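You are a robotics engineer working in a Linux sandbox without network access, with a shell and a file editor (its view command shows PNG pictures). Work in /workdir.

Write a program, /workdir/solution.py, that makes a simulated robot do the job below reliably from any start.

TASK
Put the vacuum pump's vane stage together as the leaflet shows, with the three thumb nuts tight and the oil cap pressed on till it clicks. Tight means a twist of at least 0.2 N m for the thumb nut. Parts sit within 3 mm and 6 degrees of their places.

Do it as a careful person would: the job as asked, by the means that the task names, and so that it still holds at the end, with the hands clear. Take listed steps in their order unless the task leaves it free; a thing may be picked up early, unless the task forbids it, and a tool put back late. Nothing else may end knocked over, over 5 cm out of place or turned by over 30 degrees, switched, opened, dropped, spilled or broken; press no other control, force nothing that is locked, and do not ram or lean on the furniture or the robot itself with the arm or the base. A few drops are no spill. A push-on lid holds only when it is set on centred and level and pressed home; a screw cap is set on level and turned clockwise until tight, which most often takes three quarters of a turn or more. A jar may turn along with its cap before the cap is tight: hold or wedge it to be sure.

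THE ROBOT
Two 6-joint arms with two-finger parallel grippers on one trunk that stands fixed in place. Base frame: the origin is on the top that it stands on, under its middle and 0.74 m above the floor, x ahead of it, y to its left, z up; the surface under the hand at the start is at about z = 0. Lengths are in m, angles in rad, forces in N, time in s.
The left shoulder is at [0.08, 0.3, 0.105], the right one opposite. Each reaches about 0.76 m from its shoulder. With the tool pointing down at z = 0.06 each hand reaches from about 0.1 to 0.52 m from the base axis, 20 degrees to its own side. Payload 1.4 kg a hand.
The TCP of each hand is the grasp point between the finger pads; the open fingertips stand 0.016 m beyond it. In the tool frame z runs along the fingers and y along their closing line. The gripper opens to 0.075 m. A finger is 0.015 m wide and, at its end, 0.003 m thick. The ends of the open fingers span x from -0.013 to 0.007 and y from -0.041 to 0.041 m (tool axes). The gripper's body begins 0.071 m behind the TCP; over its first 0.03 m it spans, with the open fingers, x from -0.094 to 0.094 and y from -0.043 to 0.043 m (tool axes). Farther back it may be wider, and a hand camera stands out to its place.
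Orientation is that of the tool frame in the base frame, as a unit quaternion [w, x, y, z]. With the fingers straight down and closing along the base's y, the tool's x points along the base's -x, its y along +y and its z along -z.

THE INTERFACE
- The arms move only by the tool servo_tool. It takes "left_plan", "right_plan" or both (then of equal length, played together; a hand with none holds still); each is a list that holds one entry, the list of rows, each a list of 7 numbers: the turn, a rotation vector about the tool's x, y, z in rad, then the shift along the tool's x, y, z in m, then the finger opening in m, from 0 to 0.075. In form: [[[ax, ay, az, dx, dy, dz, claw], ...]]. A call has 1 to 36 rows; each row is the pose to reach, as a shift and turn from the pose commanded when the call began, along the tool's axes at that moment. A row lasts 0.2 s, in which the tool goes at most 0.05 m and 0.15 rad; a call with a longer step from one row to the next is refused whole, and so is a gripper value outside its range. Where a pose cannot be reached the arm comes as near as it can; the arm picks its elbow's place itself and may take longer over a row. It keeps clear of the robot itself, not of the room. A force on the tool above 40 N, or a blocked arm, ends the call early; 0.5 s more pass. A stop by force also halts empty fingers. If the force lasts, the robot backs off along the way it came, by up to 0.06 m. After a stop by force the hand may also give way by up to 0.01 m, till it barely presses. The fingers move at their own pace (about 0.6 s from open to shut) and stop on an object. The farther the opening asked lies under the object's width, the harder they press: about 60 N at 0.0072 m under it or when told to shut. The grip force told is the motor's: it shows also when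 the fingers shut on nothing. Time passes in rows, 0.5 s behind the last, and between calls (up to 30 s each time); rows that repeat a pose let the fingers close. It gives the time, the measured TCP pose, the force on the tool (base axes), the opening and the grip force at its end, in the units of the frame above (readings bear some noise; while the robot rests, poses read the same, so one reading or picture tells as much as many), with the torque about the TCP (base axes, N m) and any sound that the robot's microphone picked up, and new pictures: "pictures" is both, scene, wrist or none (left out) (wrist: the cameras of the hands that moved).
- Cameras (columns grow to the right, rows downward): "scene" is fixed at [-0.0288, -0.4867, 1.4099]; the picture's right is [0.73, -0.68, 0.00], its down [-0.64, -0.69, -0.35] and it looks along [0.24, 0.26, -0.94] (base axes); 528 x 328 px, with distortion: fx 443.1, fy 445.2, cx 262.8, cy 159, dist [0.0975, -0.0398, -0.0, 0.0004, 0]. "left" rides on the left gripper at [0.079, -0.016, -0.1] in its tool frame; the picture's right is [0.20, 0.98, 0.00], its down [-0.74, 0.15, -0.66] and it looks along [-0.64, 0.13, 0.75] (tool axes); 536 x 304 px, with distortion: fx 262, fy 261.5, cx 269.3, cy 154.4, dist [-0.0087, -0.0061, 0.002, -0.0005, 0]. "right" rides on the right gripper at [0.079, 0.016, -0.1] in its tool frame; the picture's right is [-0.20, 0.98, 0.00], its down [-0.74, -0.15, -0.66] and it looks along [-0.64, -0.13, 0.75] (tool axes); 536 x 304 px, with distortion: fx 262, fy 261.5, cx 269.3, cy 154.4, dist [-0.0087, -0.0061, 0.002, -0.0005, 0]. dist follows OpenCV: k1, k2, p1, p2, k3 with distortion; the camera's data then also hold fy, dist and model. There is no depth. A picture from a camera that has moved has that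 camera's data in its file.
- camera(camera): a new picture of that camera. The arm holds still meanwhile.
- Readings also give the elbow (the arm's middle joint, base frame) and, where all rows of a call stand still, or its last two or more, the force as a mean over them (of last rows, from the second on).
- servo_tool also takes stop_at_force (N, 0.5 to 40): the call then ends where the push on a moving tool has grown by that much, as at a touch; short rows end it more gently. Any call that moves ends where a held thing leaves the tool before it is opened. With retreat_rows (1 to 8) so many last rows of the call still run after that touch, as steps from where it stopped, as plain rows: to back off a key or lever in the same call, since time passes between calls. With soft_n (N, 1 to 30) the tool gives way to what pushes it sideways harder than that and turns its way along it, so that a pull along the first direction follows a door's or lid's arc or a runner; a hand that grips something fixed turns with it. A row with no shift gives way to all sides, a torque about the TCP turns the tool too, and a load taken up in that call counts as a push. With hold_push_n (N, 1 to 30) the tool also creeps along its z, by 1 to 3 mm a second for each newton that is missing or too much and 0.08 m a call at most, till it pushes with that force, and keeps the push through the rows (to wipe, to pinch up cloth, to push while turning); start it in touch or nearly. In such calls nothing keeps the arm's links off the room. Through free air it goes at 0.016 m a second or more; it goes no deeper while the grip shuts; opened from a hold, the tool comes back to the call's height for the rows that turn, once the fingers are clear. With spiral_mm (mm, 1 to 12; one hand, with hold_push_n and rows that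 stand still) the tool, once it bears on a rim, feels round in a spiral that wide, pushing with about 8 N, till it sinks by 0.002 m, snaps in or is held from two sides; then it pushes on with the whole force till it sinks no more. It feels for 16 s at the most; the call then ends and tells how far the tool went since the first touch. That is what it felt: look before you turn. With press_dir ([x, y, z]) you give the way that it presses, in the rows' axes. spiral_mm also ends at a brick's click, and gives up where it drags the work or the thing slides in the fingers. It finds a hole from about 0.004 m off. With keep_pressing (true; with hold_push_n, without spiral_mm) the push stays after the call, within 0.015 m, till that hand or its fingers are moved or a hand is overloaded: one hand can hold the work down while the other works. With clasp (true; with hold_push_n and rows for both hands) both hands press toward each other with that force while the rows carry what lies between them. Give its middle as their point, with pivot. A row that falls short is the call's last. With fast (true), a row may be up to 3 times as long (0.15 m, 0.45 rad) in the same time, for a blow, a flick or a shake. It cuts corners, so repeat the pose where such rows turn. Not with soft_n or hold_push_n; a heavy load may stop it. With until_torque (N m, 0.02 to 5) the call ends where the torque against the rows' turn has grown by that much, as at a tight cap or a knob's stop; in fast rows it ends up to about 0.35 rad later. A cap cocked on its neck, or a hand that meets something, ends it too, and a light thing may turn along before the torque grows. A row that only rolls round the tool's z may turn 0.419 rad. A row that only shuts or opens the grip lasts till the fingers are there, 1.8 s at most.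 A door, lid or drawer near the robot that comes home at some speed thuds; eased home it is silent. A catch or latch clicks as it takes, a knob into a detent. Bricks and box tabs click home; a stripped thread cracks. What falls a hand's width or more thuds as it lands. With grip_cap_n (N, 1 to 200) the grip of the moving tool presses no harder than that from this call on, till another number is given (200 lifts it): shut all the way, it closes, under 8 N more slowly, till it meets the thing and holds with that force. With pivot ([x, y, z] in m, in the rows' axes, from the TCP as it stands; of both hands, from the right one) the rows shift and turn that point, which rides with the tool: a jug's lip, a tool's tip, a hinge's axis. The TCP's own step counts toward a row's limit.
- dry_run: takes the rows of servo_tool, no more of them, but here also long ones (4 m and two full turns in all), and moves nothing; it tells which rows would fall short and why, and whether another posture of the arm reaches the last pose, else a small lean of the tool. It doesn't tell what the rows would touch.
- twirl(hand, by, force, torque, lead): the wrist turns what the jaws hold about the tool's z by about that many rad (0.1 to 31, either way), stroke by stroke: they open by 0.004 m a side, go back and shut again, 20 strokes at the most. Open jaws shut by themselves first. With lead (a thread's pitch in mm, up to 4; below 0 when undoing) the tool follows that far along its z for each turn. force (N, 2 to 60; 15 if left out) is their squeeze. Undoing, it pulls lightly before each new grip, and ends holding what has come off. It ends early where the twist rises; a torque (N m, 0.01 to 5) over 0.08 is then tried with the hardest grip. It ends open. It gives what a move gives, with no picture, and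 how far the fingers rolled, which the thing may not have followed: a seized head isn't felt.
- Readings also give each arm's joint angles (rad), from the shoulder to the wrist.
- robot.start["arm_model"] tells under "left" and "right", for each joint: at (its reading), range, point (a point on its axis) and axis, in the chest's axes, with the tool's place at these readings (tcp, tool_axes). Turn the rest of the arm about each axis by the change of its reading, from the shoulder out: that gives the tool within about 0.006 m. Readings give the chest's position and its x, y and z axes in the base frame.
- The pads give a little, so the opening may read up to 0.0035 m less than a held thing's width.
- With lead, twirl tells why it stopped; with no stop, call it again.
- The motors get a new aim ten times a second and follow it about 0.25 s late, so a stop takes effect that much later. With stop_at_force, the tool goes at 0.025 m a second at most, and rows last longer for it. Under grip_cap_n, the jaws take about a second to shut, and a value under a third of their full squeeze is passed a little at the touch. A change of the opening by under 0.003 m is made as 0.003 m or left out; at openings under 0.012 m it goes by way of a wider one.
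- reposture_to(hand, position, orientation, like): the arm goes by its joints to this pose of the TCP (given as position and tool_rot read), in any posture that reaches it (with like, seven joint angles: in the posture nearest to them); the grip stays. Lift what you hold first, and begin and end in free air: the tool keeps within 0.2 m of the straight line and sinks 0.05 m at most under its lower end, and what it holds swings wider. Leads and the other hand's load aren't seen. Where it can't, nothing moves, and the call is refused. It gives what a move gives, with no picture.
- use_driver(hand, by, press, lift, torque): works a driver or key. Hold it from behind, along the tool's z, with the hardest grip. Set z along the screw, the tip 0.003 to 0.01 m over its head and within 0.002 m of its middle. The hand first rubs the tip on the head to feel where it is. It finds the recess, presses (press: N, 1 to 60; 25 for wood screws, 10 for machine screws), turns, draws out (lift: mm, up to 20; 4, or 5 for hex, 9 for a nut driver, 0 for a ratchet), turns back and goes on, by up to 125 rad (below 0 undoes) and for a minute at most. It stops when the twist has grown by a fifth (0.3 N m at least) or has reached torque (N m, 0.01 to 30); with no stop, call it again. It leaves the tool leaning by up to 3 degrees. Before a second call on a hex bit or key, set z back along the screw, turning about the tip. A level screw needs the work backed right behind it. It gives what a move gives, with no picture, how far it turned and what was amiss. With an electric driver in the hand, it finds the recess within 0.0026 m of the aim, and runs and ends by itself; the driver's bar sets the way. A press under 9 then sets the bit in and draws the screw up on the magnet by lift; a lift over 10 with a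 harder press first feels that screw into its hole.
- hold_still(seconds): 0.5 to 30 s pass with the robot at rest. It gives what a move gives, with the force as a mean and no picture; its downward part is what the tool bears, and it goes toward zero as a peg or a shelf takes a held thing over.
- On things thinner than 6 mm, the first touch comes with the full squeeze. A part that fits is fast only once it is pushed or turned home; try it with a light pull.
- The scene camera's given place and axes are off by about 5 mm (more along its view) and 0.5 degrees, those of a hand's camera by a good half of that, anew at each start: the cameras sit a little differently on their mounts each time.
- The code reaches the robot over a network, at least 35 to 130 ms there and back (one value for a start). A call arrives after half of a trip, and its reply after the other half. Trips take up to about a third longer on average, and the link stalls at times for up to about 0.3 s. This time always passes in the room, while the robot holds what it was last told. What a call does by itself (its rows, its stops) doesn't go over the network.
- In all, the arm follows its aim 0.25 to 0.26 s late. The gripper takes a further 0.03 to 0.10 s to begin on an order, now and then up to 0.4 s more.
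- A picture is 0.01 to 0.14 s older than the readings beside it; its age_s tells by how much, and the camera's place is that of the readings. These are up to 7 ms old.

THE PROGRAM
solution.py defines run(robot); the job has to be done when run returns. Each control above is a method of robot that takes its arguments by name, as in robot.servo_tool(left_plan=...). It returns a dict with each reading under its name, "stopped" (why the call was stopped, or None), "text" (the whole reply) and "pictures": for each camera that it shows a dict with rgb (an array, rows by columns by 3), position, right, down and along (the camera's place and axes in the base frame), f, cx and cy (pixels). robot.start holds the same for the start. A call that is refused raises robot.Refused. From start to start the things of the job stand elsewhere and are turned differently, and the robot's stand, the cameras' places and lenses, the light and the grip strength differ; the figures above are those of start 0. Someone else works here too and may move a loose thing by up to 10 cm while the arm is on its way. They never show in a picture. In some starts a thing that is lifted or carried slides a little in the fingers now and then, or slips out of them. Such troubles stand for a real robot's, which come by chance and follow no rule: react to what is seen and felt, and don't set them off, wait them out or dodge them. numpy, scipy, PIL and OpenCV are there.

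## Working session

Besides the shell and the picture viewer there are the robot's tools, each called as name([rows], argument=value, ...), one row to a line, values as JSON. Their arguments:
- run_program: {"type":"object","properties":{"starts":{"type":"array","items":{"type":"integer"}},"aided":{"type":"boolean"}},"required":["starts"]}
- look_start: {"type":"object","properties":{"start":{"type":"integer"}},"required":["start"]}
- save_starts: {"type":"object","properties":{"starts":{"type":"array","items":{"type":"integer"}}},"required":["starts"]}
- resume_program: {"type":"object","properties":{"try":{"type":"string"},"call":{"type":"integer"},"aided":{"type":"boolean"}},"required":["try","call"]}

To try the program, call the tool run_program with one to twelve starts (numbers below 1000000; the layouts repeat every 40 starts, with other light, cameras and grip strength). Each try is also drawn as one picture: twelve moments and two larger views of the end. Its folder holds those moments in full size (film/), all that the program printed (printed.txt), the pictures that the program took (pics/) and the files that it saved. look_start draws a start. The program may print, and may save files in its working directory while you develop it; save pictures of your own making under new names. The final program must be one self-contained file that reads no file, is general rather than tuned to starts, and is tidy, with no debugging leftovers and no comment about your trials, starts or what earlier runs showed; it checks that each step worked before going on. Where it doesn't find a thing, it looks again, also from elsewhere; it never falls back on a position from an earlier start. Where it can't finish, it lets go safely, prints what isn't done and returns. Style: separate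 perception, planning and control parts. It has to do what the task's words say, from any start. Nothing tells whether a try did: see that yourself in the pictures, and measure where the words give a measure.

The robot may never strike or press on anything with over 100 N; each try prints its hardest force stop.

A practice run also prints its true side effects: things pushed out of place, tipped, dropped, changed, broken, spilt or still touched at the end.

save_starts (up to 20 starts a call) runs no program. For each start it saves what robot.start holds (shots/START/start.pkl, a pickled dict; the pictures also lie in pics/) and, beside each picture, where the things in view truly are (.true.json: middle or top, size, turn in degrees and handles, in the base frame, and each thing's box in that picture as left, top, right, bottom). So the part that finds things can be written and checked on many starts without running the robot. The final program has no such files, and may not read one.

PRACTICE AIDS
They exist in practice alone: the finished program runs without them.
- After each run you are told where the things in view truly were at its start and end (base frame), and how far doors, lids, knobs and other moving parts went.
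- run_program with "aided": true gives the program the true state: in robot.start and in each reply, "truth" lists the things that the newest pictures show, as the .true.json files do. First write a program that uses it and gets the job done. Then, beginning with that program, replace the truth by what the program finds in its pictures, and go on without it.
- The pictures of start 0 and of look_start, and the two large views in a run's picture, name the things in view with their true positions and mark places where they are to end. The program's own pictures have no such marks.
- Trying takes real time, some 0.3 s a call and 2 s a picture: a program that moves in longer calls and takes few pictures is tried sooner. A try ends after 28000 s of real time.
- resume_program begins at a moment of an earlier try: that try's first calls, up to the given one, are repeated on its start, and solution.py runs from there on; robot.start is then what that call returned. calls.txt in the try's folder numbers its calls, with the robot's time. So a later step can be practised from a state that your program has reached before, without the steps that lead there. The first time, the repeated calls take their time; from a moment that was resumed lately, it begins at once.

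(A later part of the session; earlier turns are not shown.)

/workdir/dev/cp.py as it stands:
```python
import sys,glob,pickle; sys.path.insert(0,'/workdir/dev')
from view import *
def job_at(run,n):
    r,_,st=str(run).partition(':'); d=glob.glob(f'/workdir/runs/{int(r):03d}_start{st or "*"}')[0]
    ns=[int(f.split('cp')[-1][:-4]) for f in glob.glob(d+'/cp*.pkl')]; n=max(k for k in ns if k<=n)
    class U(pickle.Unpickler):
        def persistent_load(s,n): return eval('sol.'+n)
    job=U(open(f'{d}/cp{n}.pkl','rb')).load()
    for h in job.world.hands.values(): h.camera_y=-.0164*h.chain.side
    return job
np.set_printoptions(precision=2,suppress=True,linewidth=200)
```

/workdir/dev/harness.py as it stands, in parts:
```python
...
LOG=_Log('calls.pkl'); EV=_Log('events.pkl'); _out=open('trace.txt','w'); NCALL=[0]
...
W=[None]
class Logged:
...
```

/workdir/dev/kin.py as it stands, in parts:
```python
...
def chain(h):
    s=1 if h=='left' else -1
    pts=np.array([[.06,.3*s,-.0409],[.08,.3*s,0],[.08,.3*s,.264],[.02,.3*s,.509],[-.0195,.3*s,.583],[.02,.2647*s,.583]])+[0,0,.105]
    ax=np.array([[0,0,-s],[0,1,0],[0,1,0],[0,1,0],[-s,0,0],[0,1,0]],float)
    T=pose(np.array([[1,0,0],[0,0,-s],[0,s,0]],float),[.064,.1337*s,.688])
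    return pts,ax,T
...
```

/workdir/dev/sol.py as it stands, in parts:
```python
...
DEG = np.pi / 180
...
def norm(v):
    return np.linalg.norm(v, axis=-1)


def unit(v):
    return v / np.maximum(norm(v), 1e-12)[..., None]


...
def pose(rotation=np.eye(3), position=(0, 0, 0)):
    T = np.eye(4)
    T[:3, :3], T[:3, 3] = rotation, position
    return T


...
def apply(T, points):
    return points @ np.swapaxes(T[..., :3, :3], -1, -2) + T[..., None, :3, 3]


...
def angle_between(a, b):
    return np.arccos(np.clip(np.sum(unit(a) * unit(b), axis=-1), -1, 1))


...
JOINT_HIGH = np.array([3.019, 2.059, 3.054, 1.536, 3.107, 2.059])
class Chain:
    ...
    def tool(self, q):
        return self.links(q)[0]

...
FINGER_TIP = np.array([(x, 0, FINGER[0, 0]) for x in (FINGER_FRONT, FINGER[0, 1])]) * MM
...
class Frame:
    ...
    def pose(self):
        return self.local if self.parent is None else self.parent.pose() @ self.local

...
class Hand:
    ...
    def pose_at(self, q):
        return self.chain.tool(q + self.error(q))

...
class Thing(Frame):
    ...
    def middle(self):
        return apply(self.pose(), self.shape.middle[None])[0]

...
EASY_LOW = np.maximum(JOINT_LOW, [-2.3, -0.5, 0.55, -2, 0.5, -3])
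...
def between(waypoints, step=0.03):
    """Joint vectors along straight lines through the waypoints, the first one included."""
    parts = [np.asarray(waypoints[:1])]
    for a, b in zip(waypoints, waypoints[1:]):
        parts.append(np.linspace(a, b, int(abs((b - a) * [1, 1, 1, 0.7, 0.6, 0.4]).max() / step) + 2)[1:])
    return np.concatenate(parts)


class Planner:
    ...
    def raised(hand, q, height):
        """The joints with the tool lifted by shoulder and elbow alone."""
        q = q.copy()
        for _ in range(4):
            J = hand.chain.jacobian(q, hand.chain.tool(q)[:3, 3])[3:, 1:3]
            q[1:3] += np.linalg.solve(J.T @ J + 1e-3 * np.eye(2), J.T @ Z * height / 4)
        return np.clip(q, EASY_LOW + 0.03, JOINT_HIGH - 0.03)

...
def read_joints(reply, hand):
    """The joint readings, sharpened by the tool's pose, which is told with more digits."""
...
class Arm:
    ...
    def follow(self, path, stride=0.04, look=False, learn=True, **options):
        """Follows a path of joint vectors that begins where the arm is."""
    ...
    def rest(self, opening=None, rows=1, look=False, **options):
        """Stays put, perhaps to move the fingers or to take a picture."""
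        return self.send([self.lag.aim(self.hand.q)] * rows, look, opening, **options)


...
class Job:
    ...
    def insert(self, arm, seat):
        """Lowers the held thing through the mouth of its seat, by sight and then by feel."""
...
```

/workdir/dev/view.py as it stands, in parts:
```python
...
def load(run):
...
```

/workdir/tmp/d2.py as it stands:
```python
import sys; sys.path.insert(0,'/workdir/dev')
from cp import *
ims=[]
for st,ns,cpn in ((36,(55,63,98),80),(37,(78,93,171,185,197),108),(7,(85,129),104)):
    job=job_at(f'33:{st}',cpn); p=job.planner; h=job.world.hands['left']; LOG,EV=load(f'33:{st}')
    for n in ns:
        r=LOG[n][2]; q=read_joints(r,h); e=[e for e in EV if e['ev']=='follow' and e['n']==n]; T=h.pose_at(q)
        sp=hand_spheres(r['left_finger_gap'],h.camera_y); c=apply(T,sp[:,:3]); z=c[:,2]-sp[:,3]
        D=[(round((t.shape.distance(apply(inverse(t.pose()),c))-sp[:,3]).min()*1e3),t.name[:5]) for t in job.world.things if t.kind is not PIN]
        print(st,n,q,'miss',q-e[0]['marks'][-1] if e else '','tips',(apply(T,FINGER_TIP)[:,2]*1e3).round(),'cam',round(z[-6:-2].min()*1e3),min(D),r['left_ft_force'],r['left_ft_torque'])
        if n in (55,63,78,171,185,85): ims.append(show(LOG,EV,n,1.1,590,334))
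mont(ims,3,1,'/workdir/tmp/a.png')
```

```bash
cd /workdir; python tmp/d2.py 2>&1 | cut -c1-260; for s in 31 35 36 37 5 7 12 26; do echo "== $s"; dev/tr 33:$s 2>/dev/null | grep -E "grip dowel|TROUBLE|gap |DROP" | cut -c1-120 | head -24; done
```

```text
36 55 [ 0.56  0.03  2.55  0.49  2.28 -1.72] miss [-0.   -0.02 -0.    0.04  0.   -0.  ] tips [14.  6.] cam 62 (22, 'pin r') [-1.9, 0.3, 4.3] [-0.53, 0.23, -0.22]
36 63 [ 0.57  0.02  2.57  0.46  2.29 -1.73] miss [ 0.   -0.01 -0.01  0.03  0.01  0.01] tips [15.  7.] cam 63 (21, 'pin r') [-3.5, 1.8, 10.9] [-1.08, 0.72, -0.41]
36 98 [ 0.56  0.01  2.58  0.48  2.28 -1.73] miss [ 0.   -0.02 -0.    0.05  0.01  0.  ] tips [15.  7.] cam 62 (26, 'pin r') [-7.5, 2.6, 15.7] [-1.71, 0.9, -0.83]
37 78 [-0.1   0.01  2.53 -0.31  1.39  0.21] miss [-0.   -0.02  0.    0.02 -0.    0.  ] tips [ 4. 13.] cam 6 (10, 'pin r') [-3.6, -0.8, 2.4] [0.02, 0.06, 0.03]
37 93 [ 0.18  0.09  2.36 -0.04  1.95  0.03] miss [ 0.   -0.02 -0.    0.02  0.   -0.01] tips [ 4. 12.] cam 10 (12, 'pin r') [-4.5, -0.8, 7.3] [-0.1, 0.07, -0.09]
37 171 [-1.53  0.37  2.14  1.07  0.94  0.87] miss [-0.   -0.01 -0.02  0.05 -0.02 -0.01] tips [18. 10.] cam 67 (131, 'rotor') [-1.4, -0.2, 9.0] [0.88, 0.76, 0.13]
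37 185 [-1.47  0.24  2.2   0.98  1.08  1.01] miss [-0.    0.    0.    0.02 -0.01 -0.  ] tips [10.  4.] cam 72 (129, 'pin r') [-0.9, -0.2, 2.6] [0.01, 0.02, 0.0]
37 197 [-1.41  0.41  2.01  1.22  1.17  1.11] miss [-0.   -0.   -0.    0.05  0.    0.  ] tips [14.  8.] cam 86 (129, 'rotor') [-1.7, 1.0, 5.1] [0.06, 0.04, 0.03]
7 85 [ 0.9   0.16  2.31  0.51  2.01 -1.82] miss [ 0.01 -0.01  0.    0.04  0.03  0.  ] tips [9. 2.] cam 72 (12, 'rotor') [-4.4, 2.0, 4.7] [0.09, 0.05, 0.05]
7 129 [0.85 0.39 1.91 0.88 2.37 1.16] miss [ 0.01 -0.   -0.    0.02  0.02 -0.01] tips [ 6. 14.] cam 8 (1, 'rotor') [-1.6, -1.0, 4.2] [0.03, 0.0, 0.01]
== 31
[31] grip dowel pin left yaw 104 pitch 10 10 8 aside 0.0 open 24 room 8 0.03
[35] gap 6.5 8.0
[36] FORCED DROP dowel pin 6 [384.92 200.04 145.71]
[38]   camera right rows 0 t None gap None F None M None  {'taken': ''}
[38] TROUBLE it slipped out of the fingers
[45] grip dowel pin left yaw -46 pitch 10 10 8 aside 0.0 open 24 room 8 0.03
[49] gap 6.5 8.0
[63] TROUBLE no grip on it is left to try
[68] grip dowel pin left yaw -73 pitch 43 -45 8 aside 0.0 open 12 room 2 0.03
[73] grip dowel pin left yaw -79 pitch 45 -45 8 aside 0.0 open 12 room -2 0.03
[76] TROUBLE no grip on it is left to try
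[81] grip dowel pin left yaw 11 pitch 10 0 34 aside 0.0 open 50 room 38 0.03
[86] grip dowel pin left yaw 11 pitch 25 0 34 aside 0.0 open 50 room 14 0.03
[93] gap 32.699999999999996 34.0
[94] FORCED DROP dowel pin 4 [426.15 109.18  32.82]
[96]   camera right rows 0 t None gap None F None M None  {'taken': ''}
[96] TROUBLE it slipped out of the fingers
[105] grip dowel pin right yaw 85 pitch 45 -45 8 aside 0.0 open 24 room 13 0.03
[110] grip dowel pin right yaw 83 pitch 45 -45 8 aside 0.0 open 24 room 13 0.03
[116] gap 6.5 8.0
[123]   servo_tool right rows 2 t 316.0 gap 0.0065 F [0.5, -1.8, 10.9] M [0.01, 0.1, -0.02]  {'the right tool went since
[146] gap 51.3 52.0
[147] FORCED DROP rotor 5 [396.3   22.61 175.81]
[148]   servo_tool left rows 12 t 366.6 gap 0.0 F [1.7, -1.8, 0.6] M [0.01, 0.05, -0.04]  {'heard': 'thud'}
== 35
[34] grip dowel pin left yaw 1 pitch 10 10 8 aside 0.0 open 24 room 8 0.03
[39] gap 6.5 8.0
[40] FORCED DROP dowel pin 6 [356.28 105.55 111.15]
[42]   camera right rows 0 t None gap None F None M None  {'taken': ''}
[42] TROUBLE it slipped out of the fingers
[49] grip dowel pin left yaw 31 pitch 9 10 8 aside 0.0 open 24 room 9 0.03
[53] gap 6.5 8.0
[59]   servo_tool left rows 2 t 179.4 gap 0.0065 F [0.2, -0.8, 1.3] M [0.05, 0.0, 0.0] stopped in row 2 (left hand): it 
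[66] grip dowel pin left yaw -62 pitch 48 -40 8 aside 0.0 open 12 room 0 0.03
[78] gap 6.199999999999999 8.0
[79] FORCED DROP dowel pin 5 [373.2  126.69  46.35]
[80]   servo_tool left rows 12 t 220.5 gap 0.0 F [-2.7, 0.2, -1.0] M [-0.07, -0.05, -0.02]  {'heard': 'thud'}
[81]   camera right rows 0 t None gap None F None M None  {'taken': ''}
[81] TROUBLE it slipped out of the fingers
[90] grip dowel pin left yaw -56 pitch 20 -70 8 aside 0.0 open 24 room 25 0.03
[95] grip dowel pin left yaw -56 pitch 0 -90 8 aside 0.0 open 24 room 8 0.03
[100] gap 6.5 8.0
[111] grip dowel pin right yaw 33 pitch 45 -45 8 aside 0.0 open 15 room 3 0.06
[122] gap 6.5 8.0
[128]   servo_tool right rows 2 t 346.4 gap 0.0065 F [-0.9, 0.0, 7.5] M [0.05, 0.05, -0.1]  {'the right tool went since 
[140] gap 51.2 52.0
[141] FORCED DROP rotor 5 [493.17 149.13 132.07]
[143]   camera right rows 0 t None gap None F None M None  {'taken': ''}
[143] TROUBLE it slipped out of the fingers
== 36
[16] grip dowel pin left yaw -93 pitch 10 10 8 aside 0.0 open 24 room 8 0.03
[19] grip dowel pin left yaw -77 pitch 10 10 8 aside 0.0 open 24 room 8 0.03
[24] gap 6.7 8.0
[25] FORCED DROP dowel pin 0 [382.59 284.16  81.57]
[27]   camera right rows 0 t None gap None F None M None  {'taken': ''}
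[27] TROUBLE it slipped out of the fingers
[34] grip dowel pin left yaw -62 pitch 9 10 8 aside 0.0 open 24 room 9 0.03
[38] gap 6.7 8.0
[45]   servo_tool left rows 2 t 119.0 gap 0.0067 F [-4.5, 3.1, 7.2] M [0.04, 0.05, 0.0]  {'the left tool went since the 
[52] grip dowel pin left yaw -133 pitch -40 50 8 aside 0.0 open 24 room 20 0.03
[55]   servo_tool left rows 7 t 137.5 gap 0.0236 F [-1.9, 0.3, 4.3] M [-0.53, 0.23, -0.22] stopped in row 6 (left hand):
[57]   servo_tool left rows 5 t 140.1 gap 0.0232 F [-4.3, 3.2, 7.8] M [-0.82, 0.5, -0.41]  {'stops so far': '1, the hard
[59]   servo_tool left rows 5 t 142.7 gap 0.0236 F [-2.0, 0.7, 8.7] M [-0.83, 0.61, -0.31]  {'stops so far': '1, the har
[61]   servo_tool left rows 5 t 145.2 gap 0.0234 F [-2.9, 0.9, 9.4] M [-0.99, 0.64, -0.4]  {'stops so far': '1, the hard
[63]   servo_tool left rows 5 t 147.8 gap 0.0232 F [-3.5, 1.8, 10.9] M [-1.08, 0.72, -0.41]  {'stops so far': '1, the ha
[63] TROUBLE the fingers do not get to it
[65]   servo_tool left rows 7 t 150.8 gap 0.0238 F [-0.6, 0.5, 0.4] M [0.01, 0.01, 0.01]  {'stops so far': '1, the harde
[66]   servo_tool left rows 7 t 152.8 gap 0.0238 F [-0.2, -0.3, 0.2] M [0.01, -0.02, 0.0]  {'stops so far': '1, the hard
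[67] grip dowel pin left yaw -132 pitch -30 60 8 aside 0.0 open 24 room 20 0.03
[68]   servo_tool left rows 6 t 155.2 gap 0.0238 F [0.1, 0.6, -0.3] M [-0.01, 0.01, -0.02]  {'stops so far': '1, the har
[69]   servo_tool left rows 7 t 157.3 gap 0.0236 F [-1.9, -1.3, 3.0] M [-0.01, 0.03, -0.01]  {'stops so far': '1, the ha
[71]   servo_tool left rows 5 t 159.9 gap 0.0236 F [-3.0, -1.7, 4.9] M [-0.05, -0.04, -0.05]  {'stops so far': '1, the h
[73]   servo_tool left rows 5 t 162.4 gap 0.0236 F [-2.7, -1.1, 2.2] M [0.0, -0.02, 0.0]  {'stops so far': '1, the harde
[75]   servo_tool left rows 5 t 165.0 gap 0.0236 F [-1.8, -0.3, 3.9] M [-0.04, -0.04, -0.04]  {'stops so far': '1, the h
== 37
[31] grip dowel pin left yaw 0 pitch 10 10 8 aside 0.0 open 24 room 8 0.03
[35] gap 6.5 8.0
[36] FORCED DROP dowel pin 2 [387.38 302.6   95.01]
[38]   camera right rows 0 t None gap None F None M None  {'taken': ''}
[38] TROUBLE it slipped out of the fingers
[45] grip dowel pin left yaw -29 pitch 9 10 8 aside 0.0 open 24 room 9 0.03
[49] gap 6.5 8.0
[55]   servo_tool left rows 2 t 146.4 gap 0.0065 F [-3.5, 3.7, 8.8] M [0.01, 0.04, -0.04]  {'the left tool went since th
[64] grip dowel pin left yaw 8 pitch 45 -45 8 aside 0.0 open 24 room 15 0.03
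[69] grip dowel pin left yaw 15 pitch 48 -40 8 aside 0.0 open 24 room 7 0.03
[78] TROUBLE the fingers do not get to it
[84] grip dowel pin left yaw 1 pitch 43 -45 8 aside 0.0 open 24 room 13 0.03
[93] TROUBLE the fingers do not get to it
[99] grip dowel pin left yaw -82 pitch 10 0 34 aside 0.0 open 50 room 17 0.03
[107] gap 32.699999999999996 34.0
[108] FORCED DROP dowel pin 6 [400.61 395.16  50.34]
[110]   camera right rows 0 t None gap None F None M None  {'taken': ''}
[110] TROUBLE it slipped out of the fingers
[120] grip dowel pin left yaw 35 pitch 45 -45 8 aside 0.0 open 15 room 3 0.03
[125] grip dowel pin left yaw 42 pitch 48 -40 8 aside 0.0 open 15 room 3 0.03
[130] grip dowel pin left yaw 29 pitch 43 -45 8 aside 0.0 open 21 room 5 0.03
[133] TROUBLE no grip on it is left to try
[138] grip dowel pin left yaw 35 pitch 20 -70 8 aside 0.0 open 18 room 4 0.03
[143] grip dowel pin left yaw 35 pitch 35 -55 8 aside 0.0 open 18 room 4 0.03
== 5
[20] grip dowel pin left yaw -90 pitch 10 10 8 aside 0.0 open 24 room 8 0.03
[24] gap 6.7 8.0
[25] FORCED DROP dowel pin 3 [385.37 201.08 118.81]
[27]   camera right rows 0 t None gap None F None M None  {'taken': ''}
[27] TROUBLE it slipped out of the fingers
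[36] grip dowel pin left yaw -45 pitch 10 10 8 aside 0.0 open 24 room 9 0.03
[40] gap 6.7 8.0
[48]   servo_tool left rows 2 t 131.2 gap 0.0067 F [-0.1, -0.7, 0.7] M [0.03, -0.02, -0.01] stopped in row 2 (left hand)
[55] grip dowel pin left yaw 98 pitch -30 60 8 aside 0.0 open 24 room 2 0.03
[61] gap 6.7 8.0
[62] FORCED DROP dowel pin 0 [410.51 220.31  47.16]
[64]   camera right rows 0 t None gap None F None M None  {'taken': ''}
[64] TROUBLE it slipped out of the fingers
[70] grip dowel pin left yaw 98 pitch -30 60 8 aside 0.0 open 24 room 2 0.03
[77] gap 6.7 8.0
[84]   servo_tool left rows 2 t 217.3 gap 0.0067 F [-6.1, 5.7, 10.0] M [0.01, 0.01, 0.04]  {'the left tool went since th
[95] gap 51.4 52.0
[96] FORCED DROP rotor 5 [243.23 277.69  86.25]
[98]   camera right rows 0 t None gap None F None M None  {'taken': ''}
[98] TROUBLE it slipped out of the fingers
[109] gap 51.4 52.0
[121]   camera right rows 0 t None gap None F None M None  {'taken': ''}
== 7
[26] grip dowel pin left yaw -121 pitch 20 20 8 aside 0.0 open 24 room 9 0.03
[33] gap 6.7 8.0
[34] FORCED DROP dowel pin 0 [384.47 141.25  62.76]
[36]   camera right rows 0 t None gap None F None M None  {'taken': ''}
[36] TROUBLE it slipped out of the fingers
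[57] grip dowel pin left yaw -106 pitch 19 20 8 aside 0.0 open 24 room 9 0.03
[61] gap 6.7 8.0
[69]   servo_tool left rows 2 t 179.6 gap 0.0067 F [-0.6, -0.9, 1.3] M [0.02, 0.0, -0.03] stopped in row 2 (left hand): 
[76] grip dowel pin left yaw -158 pitch -30 60 8 aside 0.0 open 24 room 9 0.03
[85] TROUBLE the fingers do not get to it
[90] grip dowel pin left yaw 23 pitch 44 -45 8 aside 0.0 open 12 room 0 0.03
[93] grip dowel pin left yaw 23 pitch 43 -45 8 aside 0.0 open 12 room -1 0.03
[103] gap 6.7 8.0
[104] FORCED DROP dowel pin 1 [328.34 131.61  40.18]
[106]   camera right rows 0 t None gap None F None M None  {'taken': ''}
[106] TROUBLE it slipped out of the fingers
[115] TROUBLE no grip on it is left to try
[119] grip dowel pin left yaw 13 pitch 42 -45 8 aside 0.0 open 18 room 5 0.03
[129] TROUBLE the fingers do not get to it
[133] grip dowel pin left yaw -160 pitch -30 60 8 aside 0.0 open 24 room 13 0.03
[145] gap 6.5 8.0
[154]   servo_tool left rows 2 t 335.1 gap 0.0065 F [-1.4, -0.4, 0.1] M [0.02, 0.03, -0.03] stopped in row 2 (left hand)
[168] gap 51.1 52.0
[169] FORCED DROP rotor 1 [202.27  66.7   81.21]
== 12
[16] grip dowel pin left yaw 15 pitch 10 10 8 aside 0.0 open 24 room 8 0.03
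[21] gap 6.6 8.0
[22] FORCED DROP dowel pin 1 [388.51 615.36  90.9 ]
[24]   camera right rows 0 t None gap None F None M None  {'taken': ''}
[24] TROUBLE it slipped out of the fingers
[31] grip dowel pin left yaw 15 pitch 10 10 8 aside 0.0 open 24 room 9 0.03
[37] TROUBLE the fingers do not get to it
[40] grip dowel pin left yaw -1 pitch 9 10 8 aside 0.0 open 24 room 9 0.03
[44] gap 6.6 8.0
[51]   servo_tool left rows 2 t 126.8 gap 0.0066 F [0.3, -0.4, 3.1] M [0.01, 0.03, 0.02] stopped in row 2 (left hand): i
[57] grip dowel pin left yaw 50 pitch 9 10 8 aside 0.0 open 24 room 9 0.03
[61] gap 6.6 8.0
[62] FORCED DROP dowel pin 1 [390.16 616.18  92.37]
[64]   camera right rows 0 t None gap None F None M None  {'taken': ''}
[64] TROUBLE it slipped out of the fingers
[74] grip dowel pin left yaw 24 pitch 40 0 34 aside 0.0 open 50 room 10 0.03
[83] gap 32.800000000000004 34.0
[93] grip dowel pin left yaw -51 pitch 45 -45 8 aside 0.0 open 24 room 22 0.03
[99] grip dowel pin left yaw -57 pitch 43 -45 8 aside 0.0 open 24 room 24 0.03
[106] TROUBLE no grip on it is left to try
[110] grip dowel pin left yaw 39 pitch 10 0 34 aside 0.0 open 50 room 23 0.03
[115] gap 32.800000000000004 34.0
[124] grip dowel pin left yaw 80 pitch -40 50 8 aside 0.0 open 24 room 26 0.03
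[134] gap 6.6 8.0
== 26
[24] grip dowel pin left yaw 104 pitch 10 10 8 aside 0.0 open 24 room 8 0.03
[29] gap 6.5 8.0
[30] FORCED DROP dowel pin 0 [383.58 323.46  81.76]
[32]   camera right rows 0 t None gap None F None M None  {'taken': ''}
[32] TROUBLE it slipped out of the fingers
[38] grip dowel pin left yaw 88 pitch 10 10 8 aside 0.0 open 24 room 9 0.03
[42] gap 6.3 8.0
[49]   servo_tool left rows 2 t 147.3 gap 0.0063 F [-0.2, 0.0, 9.2] M [0.05, 0.07, -0.01]  {'the left tool went since th
[58] grip dowel pin left yaw -82 pitch 10 0 34 aside 0.0 open 50 room 9 0.03
[62] gap 32.800000000000004 34.0
[63] FORCED DROP dowel pin 2 [340.06 323.34  53.17]
[65]   camera right rows 0 t None gap None F None M None  {'taken': ''}
[65] TROUBLE it slipped out of the fingers
[73] grip dowel pin left yaw -79 pitch 10 0 34 aside 0.0 open 47 room 6 0.03
[78] gap 32.800000000000004 34.0
[88] grip dowel pin right yaw 77 pitch 45 -45 8 aside 0.0 open 18 room 5 0.06
[97] gap 6.5 8.0
[104]   servo_tool right rows 2 t 283.1 gap 0.0065 F [-5.3, -7.3, 8.0] M [-0.05, 0.12, 0.11]  {'the right tool went sinc
[117] gap 51.2 52.0
[118] FORCED DROP rotor 3 [515.03 122.67 122.79]
[120]   camera right rows 0 t None gap None F None M None  {'taken': ''}
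[120] TROUBLE it slipped out of the fingers
[135] gap 51.2 52.0
[147]   camera right rows 0 t None gap None F None M None  {'taken': ''}
```

```bash
cd /workdir; cat dev/cp.py | head -80; dev/tr 33:7 76 86 | cut -c1-150 | grep -v sight | head -40; ls runs/033 | head; ls runs/033/* | head -30
```

```text
import sys,glob,pickle; sys.path.insert(0,'/workdir/dev')
from view import *
def job_at(run,n):
    r,_,st=str(run).partition(':'); d=glob.glob(f'/workdir/runs/{int(r):03d}_start{st or "*"}')[0]
    ns=[int(f.split('cp')[-1][:-4]) for f in glob.glob(d+'/cp*.pkl')]; n=max(k for k in ns if k<=n)
    class U(pickle.Unpickler):
        def persistent_load(s,n): return eval('sol.'+n)
    job=U(open(f'{d}/cp{n}.pkl','rb')).load()
    for h in job.world.hands.values(): h.camera_y=-.0164*h.chain.side
    return job
np.set_printoptions(precision=2,suppress=True,linewidth=200)
[76]   dry every row is in reach
[76] grip dowel pin left yaw -158 pitch -30 60 8 aside 0.0 open 24 room 9 0.03
[77] at grip [ -0.13  -0.02   0.41 -14.03   0.41  25.49]
[79] at grip [-0.89 -0.17 -0.48 -2.26  8.49  4.11]
[81] at grip [-1.46 -1.08  0.12 -2.2   8.32  4.14]
[83] at grip [-1.69 -1.13 -0.6  -2.07  7.78  3.96]
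[85] at grip [-1.79 -1.25 -0.87 -2.04  7.32  3.75]
[85] TROUBLE the fingers do not get to itls: cannot access 'runs/033': No such file or directory
ls: cannot access 'runs/033/*': No such file or directory
```

```bash
cd /workdir; cat > tmp/d3.py <<'E'
import sys; sys.path.insert(0,'/workdir/dev')
from cp import *
for st,ns,cpn in ((36,(53,55,63,69,75,98),80),(37,(78,93,171,185,197),108),(7,(77,79,85,129),104)):
    job=job_at(f'33:{st}',cpn); p=job.planner; h=job.world.hands['left']; LOG,EV=load(f'33:{st}')
    for n in ns:
        r=LOG[n][2]; q=read_joints(r,h); T=h.pose_at(q); g=r['left_finger_gap']
        tips=np.array([apply(T,FINGER_TIP+[0,s*(g/2+0.002),0])[:,2].min() for s in (-1,1)])
        F,M=np.array(r['left_ft_force']),np.array(r['left_ft_torque']); c=np.cross(F,M)/(F@F)
        print(st,n,'tcp',(T[:3,3]*1e3).round(),'roll',round(np.arcsin(T[2,1])/DEG,1),'pitch',round(np.arcsin(-T[2,0])/DEG),'tips',(tips*1e3).round(1),'F',F,'contact(tool)',(T[:3,:3].T@c*1e3).round())
    print([(t.name,(t.middle()*1e3).round()) for t in job.world.things if t.parent is None])
    tr=[r for r in [l[2] for l in LOG] if isinstance(r,dict) and r.get('truth')]
    print([(t.get('name'),t.get('middle')) for t in tr[0]['truth']][:30] if tr else '')
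E
python tmp/d3.py 2>&1 | cut -c1-900
```

```text
36 53 tcp [334. 288.  45.] roll -0.2 pitch -40 tips [29.4 29.3] F [-0.5 -0.1 -0.4] contact(tool) [-15.  30.   6.]
36 55 tcp [335. 286.  22.] roll -1.1 pitch -40 tips [6.2 5.7] F [-1.9  0.3  4.3] contact(tool) [-101.   46.  -70.]
36 63 tcp [337. 284.  23.] roll -0.4 pitch -41 tips [6.9 6.7] F [-3.5  1.8 10.9] contact(tool) [-90.  20. -72.]
36 69 tcp [334. 289.  20.] roll -1.6 pitch -31 tips [3.8 3. ] F [-1.9 -1.3  3. ] contact(tool) [-8. -2.  1.]
36 75 tcp [335. 289.  20.] roll -1.6 pitch -30 tips [3.6 2.9] F [-1.8 -0.3  3.9] contact(tool) [-1. 15. -5.]
36 98 tcp [331. 290.  22.] roll -1.4 pitch -40 tips [6.9 6.2] F [-7.5  2.6 15.7] contact(tool) [-91.  33. -69.]
[('leaflet', array([ 601., -340.,  133.])), ('stator ring', array([173., 128.,  14.])), ('thumb nut', array([434., -67.,  11.])), ('thumb nut', array([467.,  84.,  11.])), ('oil cap', array([281., 118.,   8.])), ('pump base', array([301., -56.,  51.])), ('thumb nut', array([ 322., -215.,   11.])), ('end cover', array([ 427., -376.,   15.])), ('vane rack', array([ 223., -292.,    6.])), ('pin rack', array([390., 252.,   8.])), ('rotor', array([418., 164.,  14.])), ('dowel pin', array([346., 294.,   4.]))]
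[('dowel pin', None), ('dowel pin', None), ('slotted rotor', None), ('stator ring', None), ('end cover', None), ('thumb nut', None), ('thumb nut', None), ('thumb nut', None), ('oil cap', None), ('leaflet', None), ('oil can', None), ('parts bin', None)]
37 78 tcp [432. 304.  17.] roll -14.8 pitch 48 tips [7.3 0.1] F [-3.6 -0.8  2.4] contact(tool) [11. 11. -1.]
37 93 tcp [431. 299.  18.] roll 16.1 pitch 42 tips [0.1 7.8] F [-4.5 -0.8  7.3] contact(tool) [  6. -15.  -5.]
37 171 tcp [188. 496.  26.] roll 0.8 pitch -41 tips [10.  10.3] F [-1.4 -0.2  9. ] contact(tool) [-100.  -34.  -73.]
37 185 tcp [187. 493.  20.] roll 1.7 pitch -30 tips [3.1 4. ] F [-0.9 -0.2  2.6] contact(tool) [-8.  1. -2.]
37 197 tcp [189. 495.  24.] roll 17.7 pitch -29 tips [ 3.8 12.1] F [-1.7  1.   5.1] contact(tool) [-11.  -8.  -4.]
[('pump base', array([301.,   2.,  52.])), ('thumb nut', array([ 136., -198.,   11.])), ('oil cap', array([391., -86.,   8.])), ('leaflet', array([ 621., -243.,  133.])), ('end cover', array([ 326., -247.,   16.])), ('thumb nut', array([ 368., -144.,   11.])), ('thumb nut', array([ 446., -245.,   11.])), ('vane rack', array([ 233., -238.,    6.])), ('stator ring', array([211., 184.,  14.])), ('pin rack', array([381., 314.,   7.])), ('rotor', array([223., 323.,  14.])), ('dowel pin', array([447., 298.,   4.]))]
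[('dowel pin', None), ('dowel pin', None), ('slotted rotor', None), ('stator ring', None), ('end cover', None), ('thumb nut', None), ('thumb nut', None), ('thumb nut', None), ('oil cap', None), ('leaflet', None), ('oil can', None), ('parts bin', None)]
7 77 tcp [345. 113.  45.] roll 4.6 pitch -30 tips [27.8 30. ] F [ 0.   0.  -0.2] contact(tool) [22. 65. 19.]
7 79 tcp [345. 113.  20.] roll 3.6 pitch -29 tips [2.6 4.3] F [-2.9  0.9  3.5] contact(tool) [-16. -18.   8.]
7 85 tcp [345. 113.  19.] roll 2.7 pitch -30 tips [1.8 3.1] F [-4.4  2.   4.7] contact(tool) [ -2. -15.   8.]
7 129 tcp [344. 111.  20.] roll 20.3 pitch 42 tips [2.4 9.9] F [-1.6 -1.   4.2] contact(tool) [-1.  7.  2.]
[('leaflet', array([ 639., -403.,  133.])), ('stator ring', array([604.,  -7.,  14.])), ('rotor', array([195.,  80.,  14.])), ('thumb nut', array([412.,  -1.,  11.])), ('oil cap', array([278.,  17.,   8.])), ('pump base', array([ 302., -150.,   51.])), ('thumb nut', array([ 178., -253.,   11.])), ('thumb nut', array([ 319., -339.,   11.])), ('pin rack', array([388., 160.,   7.])), ('end cover', array([ 354., -559.,   15.])), ('vane rack', array([ 227., -389.,    6.])), ('dowel pin', array([356., 115.,   2.]))]
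[('dowel pin', None), ('dowel pin', None), ('slotted rotor', None), ('stator ring', None), ('end cover', None), ('thumb nut', None), ('thumb nut', None), ('oil cap', None), ('leaflet', None), ('oil can', None)]
```

```bash
cd /workdir; cat dev/tr; for r in 28 29 30 31; do for d in runs/0${r}_start*; do s=${d##*start}; dev/tr $r:$s 2>/dev/null | grep -E -A4 "\] grip .*pitch -[34]" | grep -E "grip|stopped|servo" | cut -c1-135 | sed "s/^/$r:$s /"; done; done | head -60
```

```text
#!/bin/bash
# usage: tr run[:start] [from] [to] [v|m]
r=${1%%:*}; s=${1#*:}; [ "$s" = "$1" ] && s='*'
f=$(ls -d /workdir/runs/$(printf %03d $r)_start$s | head -1)/trace.txt
awk -F'[][]' -v a=${2:-0} -v b=${3:-99999} '/^\[[0-9]+\]/{n=$2} n>=a&&n<=b' $f | if [ "$4" = v ]; then cat; elif [ "$4" = m ]; then grep -v "     see "; else grep -v -e "     see " -e "servo_tool.*\]  $" -e reposture; fi | cut -c1-${COLS:-200}
28:34 [388] grip thumb nut right yaw 60 pitch -45 -45 26
28:34 [389] at grip [ 0.1  -0.43  1.19] [-24.21  -2.84  21.68]
28:34 [391]   servo_tool right rows 7 t 975.9 gap 0.0365 F [-0.2, 0.8, 6.6] M [0.75, -0.11, -0.02]  {'right hand out of reach, approached as 
28:34 [391] at grip [ 0.01 -0.53  0.05] [-6.65 -0.64  3.17]
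28:34 [393] at grip [-0.02 -0.43  0.5 ] [-6.32 -0.46  3.21]
28:34 [423] grip thumb nut right yaw 60 pitch -45 -45 26
28:34 [424] at grip [-0.28 -0.27  0.19] [-23.22  -0.82  21.99]
28:34 [426] at grip [ 0.16 -1.22  0.73] [-7.97 -0.81  3.36]
28:34 [428]   servo_tool right rows 5 t 1018.4 gap 0.0362 F [0.2, 1.6, 4.2] M [0.4, -0.3, 0.13]  {'right hand out of reach, approached as far
28:34 [428] at grip [ 0.14 -1.21  0.68] [-8.02 -0.9   3.41]
28:34 [455] grip thumb nut right yaw 60 pitch -45 -45 26
28:34 [456] at grip [ 0.11 -0.76 -0.03] [-23.82  -0.62  20.27]
28:34 [458] at grip [ 0.27 -1.38  0.87] [-9.06 -1.02  2.61]
28:34 [460] at grip [ 0.46 -1.67  0.33] [-9.2  -1.98  3.19]
28:34 [462] at grip [ 0.33 -1.74  0.65] [-9.4  -1.29  3.18]
31:23 [495] grip thumb nut right yaw -45 pitch -38 -38 26 aside 0.019 open 74 room 4 0.03
31:23 [496] at grip [-0.21  0.52  0.41  0.88 -1.92 -0.73]
31:23 [496] at grip [ -0.21   0.52   0.41 -17.37  -1.96  23.08]
31:23 [498]   servo_tool right rows 7 t 1083.8 gap 0.0737 F [-0.1, 0.6, 0.4] M [0.08, 0.04, -0.03]  {'right hand out of reach, approached as 
31:23 [498] at grip [ -0.     0.37   0.7  -13.02  -0.01  14.95]
31:34 [384] grip thumb nut right yaw 62 pitch -45 -45 26 aside 0.0 open 36 room 4 0.06
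31:34 [385] at grip [ 0.01  0.75  0.5  -1.15  0.94  0.95]
31:34 [385] at grip [  0.01   0.75   0.5  -43.24   0.42  43.71]
31:34 [387] at grip [ 0.38 -0.93  0.07 -8.13 -1.11  3.51]
31:34 [389] at grip [ 0.18 -0.95  0.24 -8.19 -1.03  3.53]
31:34 [564] grip oil cap right yaw 148 pitch -40 -50 22 aside 0.0 open 38 room 63 0.03
31:34 [565]   servo_tool right rows 9 t 1371.2 gap 0.0378 F [-0.2, 0.0, 0.1] M [0.02, 0.01, -0.01]  {'stops so far': '1, the hardest at 40 N'
31:34 [565] at grip [  0.18   0.42   0.05 -18.53  -1.04  22.71]
31:34 [567]   servo_tool right rows 7 t 1374.0 gap 0.0378 F [-0.1, 0.5, 0.1] M [-0.01, 0.03, -0.01]  {'stops so far': '1, the hardest at 40 N
31:34 [567] at grip [ 0.04 -0.35  0.21 -2.68 -1.59  1.88]
31:34 [582] grip oil cap right yaw 133 pitch -40 50 22 aside 0.0 open 38 room 1000 0.03
31:34 [583]   servo_tool right rows 31 t 1410.0 gap 0.0378 F [1.2, 0.5, -0.3] M [0.01, 0.0, -0.04]  {'stops so far': '1, the hardest at 40 N'
31:34 [583] at grip [  0.29   0.09  -0.17 -19.67  -1.59  22.64]
31:34 [585]   servo_tool right rows 7 t 1412.9 gap 0.0374 F [-0.6, -0.4, 0.6] M [0.14, 0.1, -0.01]  {'stops so far': '1, the hardest at 40 N'
31:34 [585] at grip [ 0.11 -0.08  0.29 -2.2  -1.39  1.62]
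31:34 [632] grip oil cap right yaw 154 pitch -40 50 22 aside 0.0 open 38 room 1000 0.03
31:34 [633]   servo_tool right rows 5 t 1572.5 gap 0.0378 F [-0.3, -0.8, 0.2] M [-0.03, 0.03, -0.01]  {'stops so far': '1, the hardest at 40 
31:34 [633] at grip [  0.16   0.03  -0.32 -19.6   -0.34  23.67]
31:34 [634]   servo_tool right rows 7 t 1574.7 gap 0.0374 F [1.1, 0.8, 2.5] M [0.1, 0.13, 0.03]  {'stops so far': '1, the hardest at 40 N'}
31:34 [634] at grip [ 0.27 -0.05  0.38 -1.96 -1.12  2.6 ]
```

```bash
cd /workdir; sed -n '/^class Frame/,$p' src/30_perception.py | head -150; grep -n "class Hand" src/*.py
```

```text
class Frame:
    """An estimated pose, relative to a parent frame or to the base frame."""

    def __init__(self, belief, parent=None, local=np.eye(4), sigma=np.zeros(6)):
        self.belief, self.slot = belief, belief.add(self, 6)
        self.put(parent, local, sigma)

    def put(self, parent, local, sigma):
        self.parent, self.local = parent, local
        self.belief.loosen(self.slot, 0.0, keep=0.0)
        self.belief.cov[np.ix_(self.slot, self.slot)] = level(self.pose(), sigma)

    def correct(self, step):
        self.local = self.local @ twist(step)

    def turn_by(self, change):
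        """Gives the frame other axes in the same body."""
        cov, A = self.belief.cov, adjoint(inverse(change))
        self.local, cov[self.slot] = self.local @ change, A @ cov[self.slot]
        cov[:, self.slot] = cov[:, self.slot] @ A.T

    def pose(self):
        return self.local if self.parent is None else self.parent.pose() @ self.local

    def jacobian(self):
        J = np.zeros((6, len(self.belief.cov))) if self.parent is None else self.parent.jacobian()
        J[:, self.slot] += adjoint(self.pose())
        return J


class Hand:
    """Where the tool truly is: each joint differs from its reading by an offset, by sag under
    weight and by some slack that changes as the arm moves."""

    SLACK = np.full(6, 2.5e-3)

    def __init__(self, belief, name):
        side = 1 if name == "left" else -1
        self.belief, self.name, self.chain = belief, name, Chain(side)
        self.slot, self.errors = belief.add(self, 18), np.zeros((3, 6))
        belief.loosen(self.slot, np.r_[np.full(6, 0.04), np.full(6, 0.04), self.SLACK])
        self.q, self.gap, self.held, self.held_gap, self.finger_looks = np.zeros(6), 0.075, None, 0.0, 0
        axes = Rotation.from_matrix(np.array([[0.203 * side, 0.9792, 0], [-0.7385, 0.1531 * side, -0.6567],
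                                              [-0.643, 0.1333 * side, 0.7542]]).T).as_matrix()
        self.camera_y = -0.0164 * side
        self.camera = Frame(belief, self, pose(axes, [0.0787, self.camera_y, -0.1002]), spread(0.25, 0.25, 2.7, 2.7))

    def correct(self, step):
        self.errors += step.reshape(3, 6)

    def moved_to(self, q):
        keep = np.exp(-(abs(q - self.q) + 0.02 * np.tanh(norm(q - self.q) / 0.01)) / 0.25)
        self.errors[2] *= keep
        self.belief.loosen(self.slot[12:], self.SLACK * np.sqrt(1 - keep ** 2), keep)
        self.q = q

    def levers(self, q):
        """On each joint: the lever of the gripper's own weight, and the moment of its load in kg m."""
        own = self.chain.lever(q, (-0.035, 0, -0.1))
        if self.held is None:
            return own, 0 * own
        return own, self.held.kind.weight * self.chain.lever(q, self.held.local[:3, 3] + 0.012 * self.held.local[:3, 2])

    def strain(self, q):
        own, load = self.levers(q)
        return own + load / 0.7

    def error(self, q):
        return self.errors[0] + self.errors[1] * self.strain(q) + self.errors[2]

    def pose_at(self, q):
        return self.chain.tool(q + self.error(q))

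    def pose(self):
        return self.pose_at(self.q)

    def joints_for(self, T):
        """The joint readings at which the tool truly has the pose (or poses) T."""
        true = self.chain.joints(T)
        return true - self.error(true - self.error(true))

    def jacobian(self, q=None):
        q = self.q if q is None else q
        J = np.zeros((6, len(self.belief.cov)))
        by_joint = self.chain.jacobian(q + self.error(q), np.zeros(3))
        J[:, self.slot] = np.c_[by_joint, by_joint * self.strain(q), by_joint]
        return J

    def doubt(self, q, frame):
        """The standard deviation of the TCP's place against a frame, with the joints at q."""
        J = (adjoint(inverse(self.pose_at(q))) @ (frame.jacobian() - self.jacobian(q)))[3:]
        return np.sqrt(np.trace(J @ self.belief.cov @ J.T))

    def fingers(self):
        return finger_shape(self.gap, self.camera.local[1, 3])


class Picture:
    """A picture with its lens, prepared for finding edges."""

    def __init__(self, data, covered_rows=0):
        self.rgb = data["rgb"].astype(np.float32)
        self.focal = np.float32([data["f"], data.get("fy", data["f"])])
        self.centre = np.float32([data["cx"], data["cy"]])
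        self.dist = np.float32(data.get("dist", np.zeros(5)))
        self.size = np.array([self.rgb.shape[1], self.rgb.shape[0] - covered_rows])
        r, g, b = np.moveaxis(self.rgb, 2, 0)
        self.channels = np.dstack([cv2.GaussianBlur((r + g + b) / 3, (0, 0), 0.6),
                                   cv2.GaussianBlur(1.3 * (r - g), (0, 0), 0.9),
                                   cv2.GaussianBlur(0.4 * (r + g) - 0.8 * b, (0, 0), 0.9)])
        self.slopes = [cv2.Sobel(self.channels, -1, *d) / 8 for d in ((1, 0), (0, 1))]
        self.grain = max(0.6, float(np.median(norm(self.slopes[0]))))
        self.maps = {}

    def project(self, points):
        p = points[..., :2] / np.maximum(points[..., 2:], 1e-3)
        x, y = p[..., 0], p[..., 1]
        k1, k2, p1, p2, _ = self.dist
        r2 = np.minimum(x * x + y * y, 2.0)
        k = 1 + k1 * r2 + k2 * r2 * r2
        bent = np.stack([x * k + 2 * p1 * x * y + p2 * (r2 + 2 * x * x), y * k + p1 * (r2 + 2 * y * y) + 2 * p2 * x * y], -1)
        return bent * self.focal + self.centre

    def shows(self, uv, border=2):
        return ((uv > border) & (uv < self.size - 1 - border)).all(-1)

    def sample(self, image, uv, interpolation=cv2.INTER_LINEAR):
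        return cv2.remap(image, uv.astype(np.float32), None, interpolation, borderMode=cv2.BORDER_REPLICATE)

    def mask(self, colour):
        return colour(*cv2.split(cv2.GaussianBlur(self.rgb, (0, 0), 1.0))).astype(np.uint8)

    def shows_colour(self, colour, spots):
        """Whether a fair share of some spots, given in the camera's frame, have a colour close by."""
        u, v = np.moveaxis(np.clip(self.project(spots) + 0.5, 0, self.size - 1).astype(int), -1, 0)
        return cv2.dilate(self.mask(colour), np.ones((5, 5)))[v, u].mean(-1) > 0.7

    def nearest_edges(self, uv, normals, reach):
        """The offset of the best edge along each normal, and its weight from 0 (none) to 1."""
        offsets = np.arange(-reach - 1, reach + 1.01, 0.5)
        beside = np.c_[-normals[:, 1], normals[:, 0]]
        line = uv[:, None] + offsets[:, None] * normals[:, None]
        profile = sum(self.sample(self.channels, line + k * beside[:, None], cv2.INTER_CUBIC) for k in (-1, 0, 1)) / 3
        slope = norm(profile[:, 2:] - profile[:, :-2])
        before, peak, after, offsets = slope[:, :-2], slope[:, 1:-1], slope[:, 2:], offsets[2:-2]
        is_edge = (peak >= before) & (peak > after) & (peak > 2 * self.grain)
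        merit = is_edge * np.sqrt(peak) * np.exp(-0.5 * (offsets / (0.7 * reach)) ** 2)
        best = np.arange(len(uv)), merit.argmax(1)
        a, b, c = before[best], peak[best], after[best]
        return (offsets[best[1]] + 0.25 * (a - c) / np.minimum(a - 2 * b + c, -1e-6),
src/30_perception.py:88:class Hand:
```

```bash
cd /workdir; cat build.py; ls dev; cat dev/full.py; cat dev/drop.py; cat dev/dpin.py; sed -n 1,60p dev/view.py
```

```text
import glob,sys
src=[open(f).read().rstrip()+'\n' for f in sorted(glob.glob('/workdir/src/*.py'))]
code='\n\n'.join(src)
open('/workdir/dev/sol.py','w').write(code)
if len(sys.argv)>1:
    if sys.argv[1]=='clean': open('/workdir/solution.py','w').write(code)
    else: open('/workdir/solution.py','w').write(code+'\n\n'+''.join(open('/workdir/dev/'+f+'.py').read()+'\n' for f in ['harness']+sys.argv[1:] if f!='dev'))
__pycache__
cp.py
dpin.py
drep
drop.py
e1.py
e10.py
e2.py
e3.py
e4.py
e5.py
e6.py
e7.py
e8.py
e9.py
ed.py
edge.py
full.py
harness.py
kin.py
layouts.py
ld.py
mo.py
plot.py
probe.py
rep
res.py
sim.py
sm
sol.py
tr
truth.py
view.py
def dev_run(robot,resume=None,first=None,stop=None):
    robot=Logged(robot)
    job=restore(resume,robot) if resume else Job(robot); W[0]=job.world
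    try:
        if not resume: job.log=[]; job.persist('table',job.survey); checkpoint(job)
        if first: first(job)
        for k,seat in enumerate(job.seats()):
            if k<len(job.log): seat.__dict__.update(job.log[k].__dict__); continue
            if stop and stop(job,seat): break
            job.complete(seat); job.log.append(seat); say('DONE',seat.kind.name);  checkpoint(job)
    except Exception: say(_tb.format_exc()); print(_tb.format_exc()[-150:])
    try:
        job.finish()
        if 'truth' in robot.start: robot.camera(camera='scene')
    except Exception: say(_tb.format_exc()); print(_tb.format_exc()[-150:])
run=dev_run
DROPS=globals().get('DROPS') or {'dowel pin':(1,),'rotor':(1,),'vane':(1,),'end cover':(1,),'thumb nut':(1,),'oil cap':(1,)}
_rng=np.random.default_rng(int(_time.time()*1e3)%2**31); _count={}; _due=[None]; _armed=[False]
_grasp,_send,_complete=World.grasp,Arm.send,Job.complete
def complete(self,seat):
    n=seat.kind.name; _count[n]=_count.get(n,0)+1; _armed[0]=_count[n] in DROPS.get(n,()); _complete(self,seat)
def grasp(self,hand,thing,k):
    _grasp(self,hand,thing,k)
    _due[0]=[int(_rng.integers(0,7)),1] if _armed[0] else None; _armed[0]=False
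def send(self,aims,look=False,openings=None,**o):
    if _due[0] and self.hand.held is not None and openings is None:
        if _due[0][1]: _due[0][1]-=1
        else:
            n=min(_due[0][0],len(aims)-1); _due[0]=None; name=self.hand.held.name
            a=np.r_[aims[:n+2],[aims[min(n+1,len(aims)-1)]]*5]; op=np.zeros(len(a)); op[n:n+3]=self.hand.gap+0.01
            say('FORCED DROP',name,n,self.hand.chain.tool(aims[n])[:3,3]*1e3)
            try: return _send(self,a,look,op,**o)
            finally:
                r=self.robot.camera(camera='scene'); say('TRUTH',[(t['centre'],t['tilt'],t['yaw']) for t in r.get('truth',[]) if t['name'].endswith(name) and (t['tilt'] or name[0] not in 'dv')])
    return _send(self,aims,look,openings,**o)
World.grasp,Arm.send,Job.complete=grasp,send,complete
DROPS={'dowel pin':(1,2),'rotor':(1,)}
def run(robot): dev_run(robot,stop=lambda job,seat: seat.kind is RING)
import sys,pickle; sys.path.insert(0,'/workdir/dev'); sys.path.insert(0,'/workdir/tmp')
from sol import *
import sol
from mont import mont
KIND={v.name:v for v in vars(sol).values() if isinstance(v,Kind)}
def load(run):
    import glob
    r,_,st=str(run).partition(':')
    import os
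    d=glob.glob(f'/workdir/runs/{int(r):03d}_start{st or "*"}')[0]
    if os.path.exists(d+'/log.pkl'): return pickle.load(open(d+'/log.pkl','rb'))
    def items(f):
        f=open(f,'rb'); out=[]
        while True:
            try: out.append(pickle.load(f))
            except Exception: return out
    LOG=items(d+'/calls.pkl'); LOG[0][1]['n0']=int(open(d+'/n0').read()) if os.path.exists(d+'/n0') else 0
    return LOG,items(d+'/events.pkl')
def picof(LOG,n):
    off=getattr(LOG,'off',0); P=LOG[n][2]['pictures']; h=[k for k in P if k!='scene'][0]; return P[h],h
def blockers(e):
    return [((KIND[n].shape if n else finger_shape(e['gap'],-.0164 if e['hand']=='left' else .0164)),P) for n,P in e['blockers']]
def show(LOG,EV,n,s=1.5,w=800,h=456,at=None,marks=True,n0=0,gamma=.8):
    p,hand=picof(LOG,n-n0); pic=Picture(p,48); c=np.array([268,152.])
    E=[e for e in EV if e['ev']=='sight' and e['n']==n]
    if at is not None:
        c=pic.project(apply(inverse(Hand(Belief(),hand).camera.local),np.array([[0,0,at]])))[0]
    M=np.array([[-s,0,w/2+c[0]*s],[0,-s,h/2+c[1]*s]],float)
    im=cv2.warpAffine((255*(p['rgb'][:,:,::-1]/255.)**gamma).astype(np.uint8),M,(w,h),flags=cv2.INTER_LANCZOS4)
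    for e in E if marks else []:
        o=Outline(pic,KIND[e['name']].shape,e['fit'],blockers(e))
        col=(0,0,255) if e['support']<.45 else (0,255,255) if e['held'] else (0,200,0)
        for u in o.at(e['fit'])[0]@M[:,:2].T+M[:,2]: cv2.circle(im,(int(u[0]*4),int(u[1]*4)),3,col,-1,cv2.LINE_AA,2)
    cv2.putText(im,str(n),(4,16),0,.55,(255,0,255),2); return im
if __name__=='__main__':
    import argparse
    a=argparse.ArgumentParser(); a.add_argument('run'); a.add_argument('ns',nargs='+',type=int); a.add_argument('-s',type=float,default=1.2); a.add_argument('-z',type=float); a.add_argument('-c',type=int,default=3); a.add_argument('-n',action='store_true'); a.add_argument('-W',type=int); a.add_argument('-H',type=int)
    a=a.parse_args(); LOG,EV=load(a.run); n0=LOG[0][1].get('n0',0)
    w,h=(int(536*a.s),int(304*a.s)) if a.z is None else (a.W or 520,a.H or 420)
    mont([show(LOG,EV,n,a.s,w,h,None if a.z is None else a.z*MM,not a.n,n0) for n in a.ns],a.c,1,'/workdir/tmp/a.png')
```

```bash
cd /workdir; cat > dev/e11.py <<'E'
def run(robot):
    robot=Logged(robot); job=Job(robot); W[0]=job.world
    L,R=job.arms['left'],job.arms['right']; rng=np.random.default_rng(1)
    q=rng.uniform(EASY_LOW+.15,JOINT_HIGH-.15,(400000,6)); T=R.hand.chain.tool(q)
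    c=norm(T[:,:3,3]-[.36,.03,.2])/.03+(1-abs(T[:,2,1]))*20+(1-T[:,1,2])*3
    qr=q[c.argmin()]; print(qr.round(2),c.min())
    R.follow(between([R.hand.q,job.planner.raised(R.hand,R.hand.q,.12),qr])); R.rest(0.024,rows=4)
    point=apply(R.hand.pose(),np.array([[-.055,0,-.05]]))[0]
    L.follow(between([L.hand.q,job.planner.raised(L.hand,L.hand.q,.2)]))
    C=L.hand.chain.tool(q)@L.hand.camera.local; seen=np.einsum('ni,nij->nj',point-C[:,:3,3],C[:,:3,:3]); Tl=L.hand.chain.tool(q)
    c=abs(norm(seen)-.27)/.03+angle_between(seen,np.array([0,-.25,1]))*8+(1-abs(unit(point-C[:,:3,3])@R.hand.pose()[:3,1]))*40+100*(Tl[:,2,3]<.32)+abs(q-L.hand.q).max(1)*.5
    for k in c.argsort()[:3]:
        L.follow(between([L.hand.q,q[k]]),look=True); print(c[k],q[k].round(2),L.reply['stopped'])
E
python build.py e11
```

```text
(no output)
```

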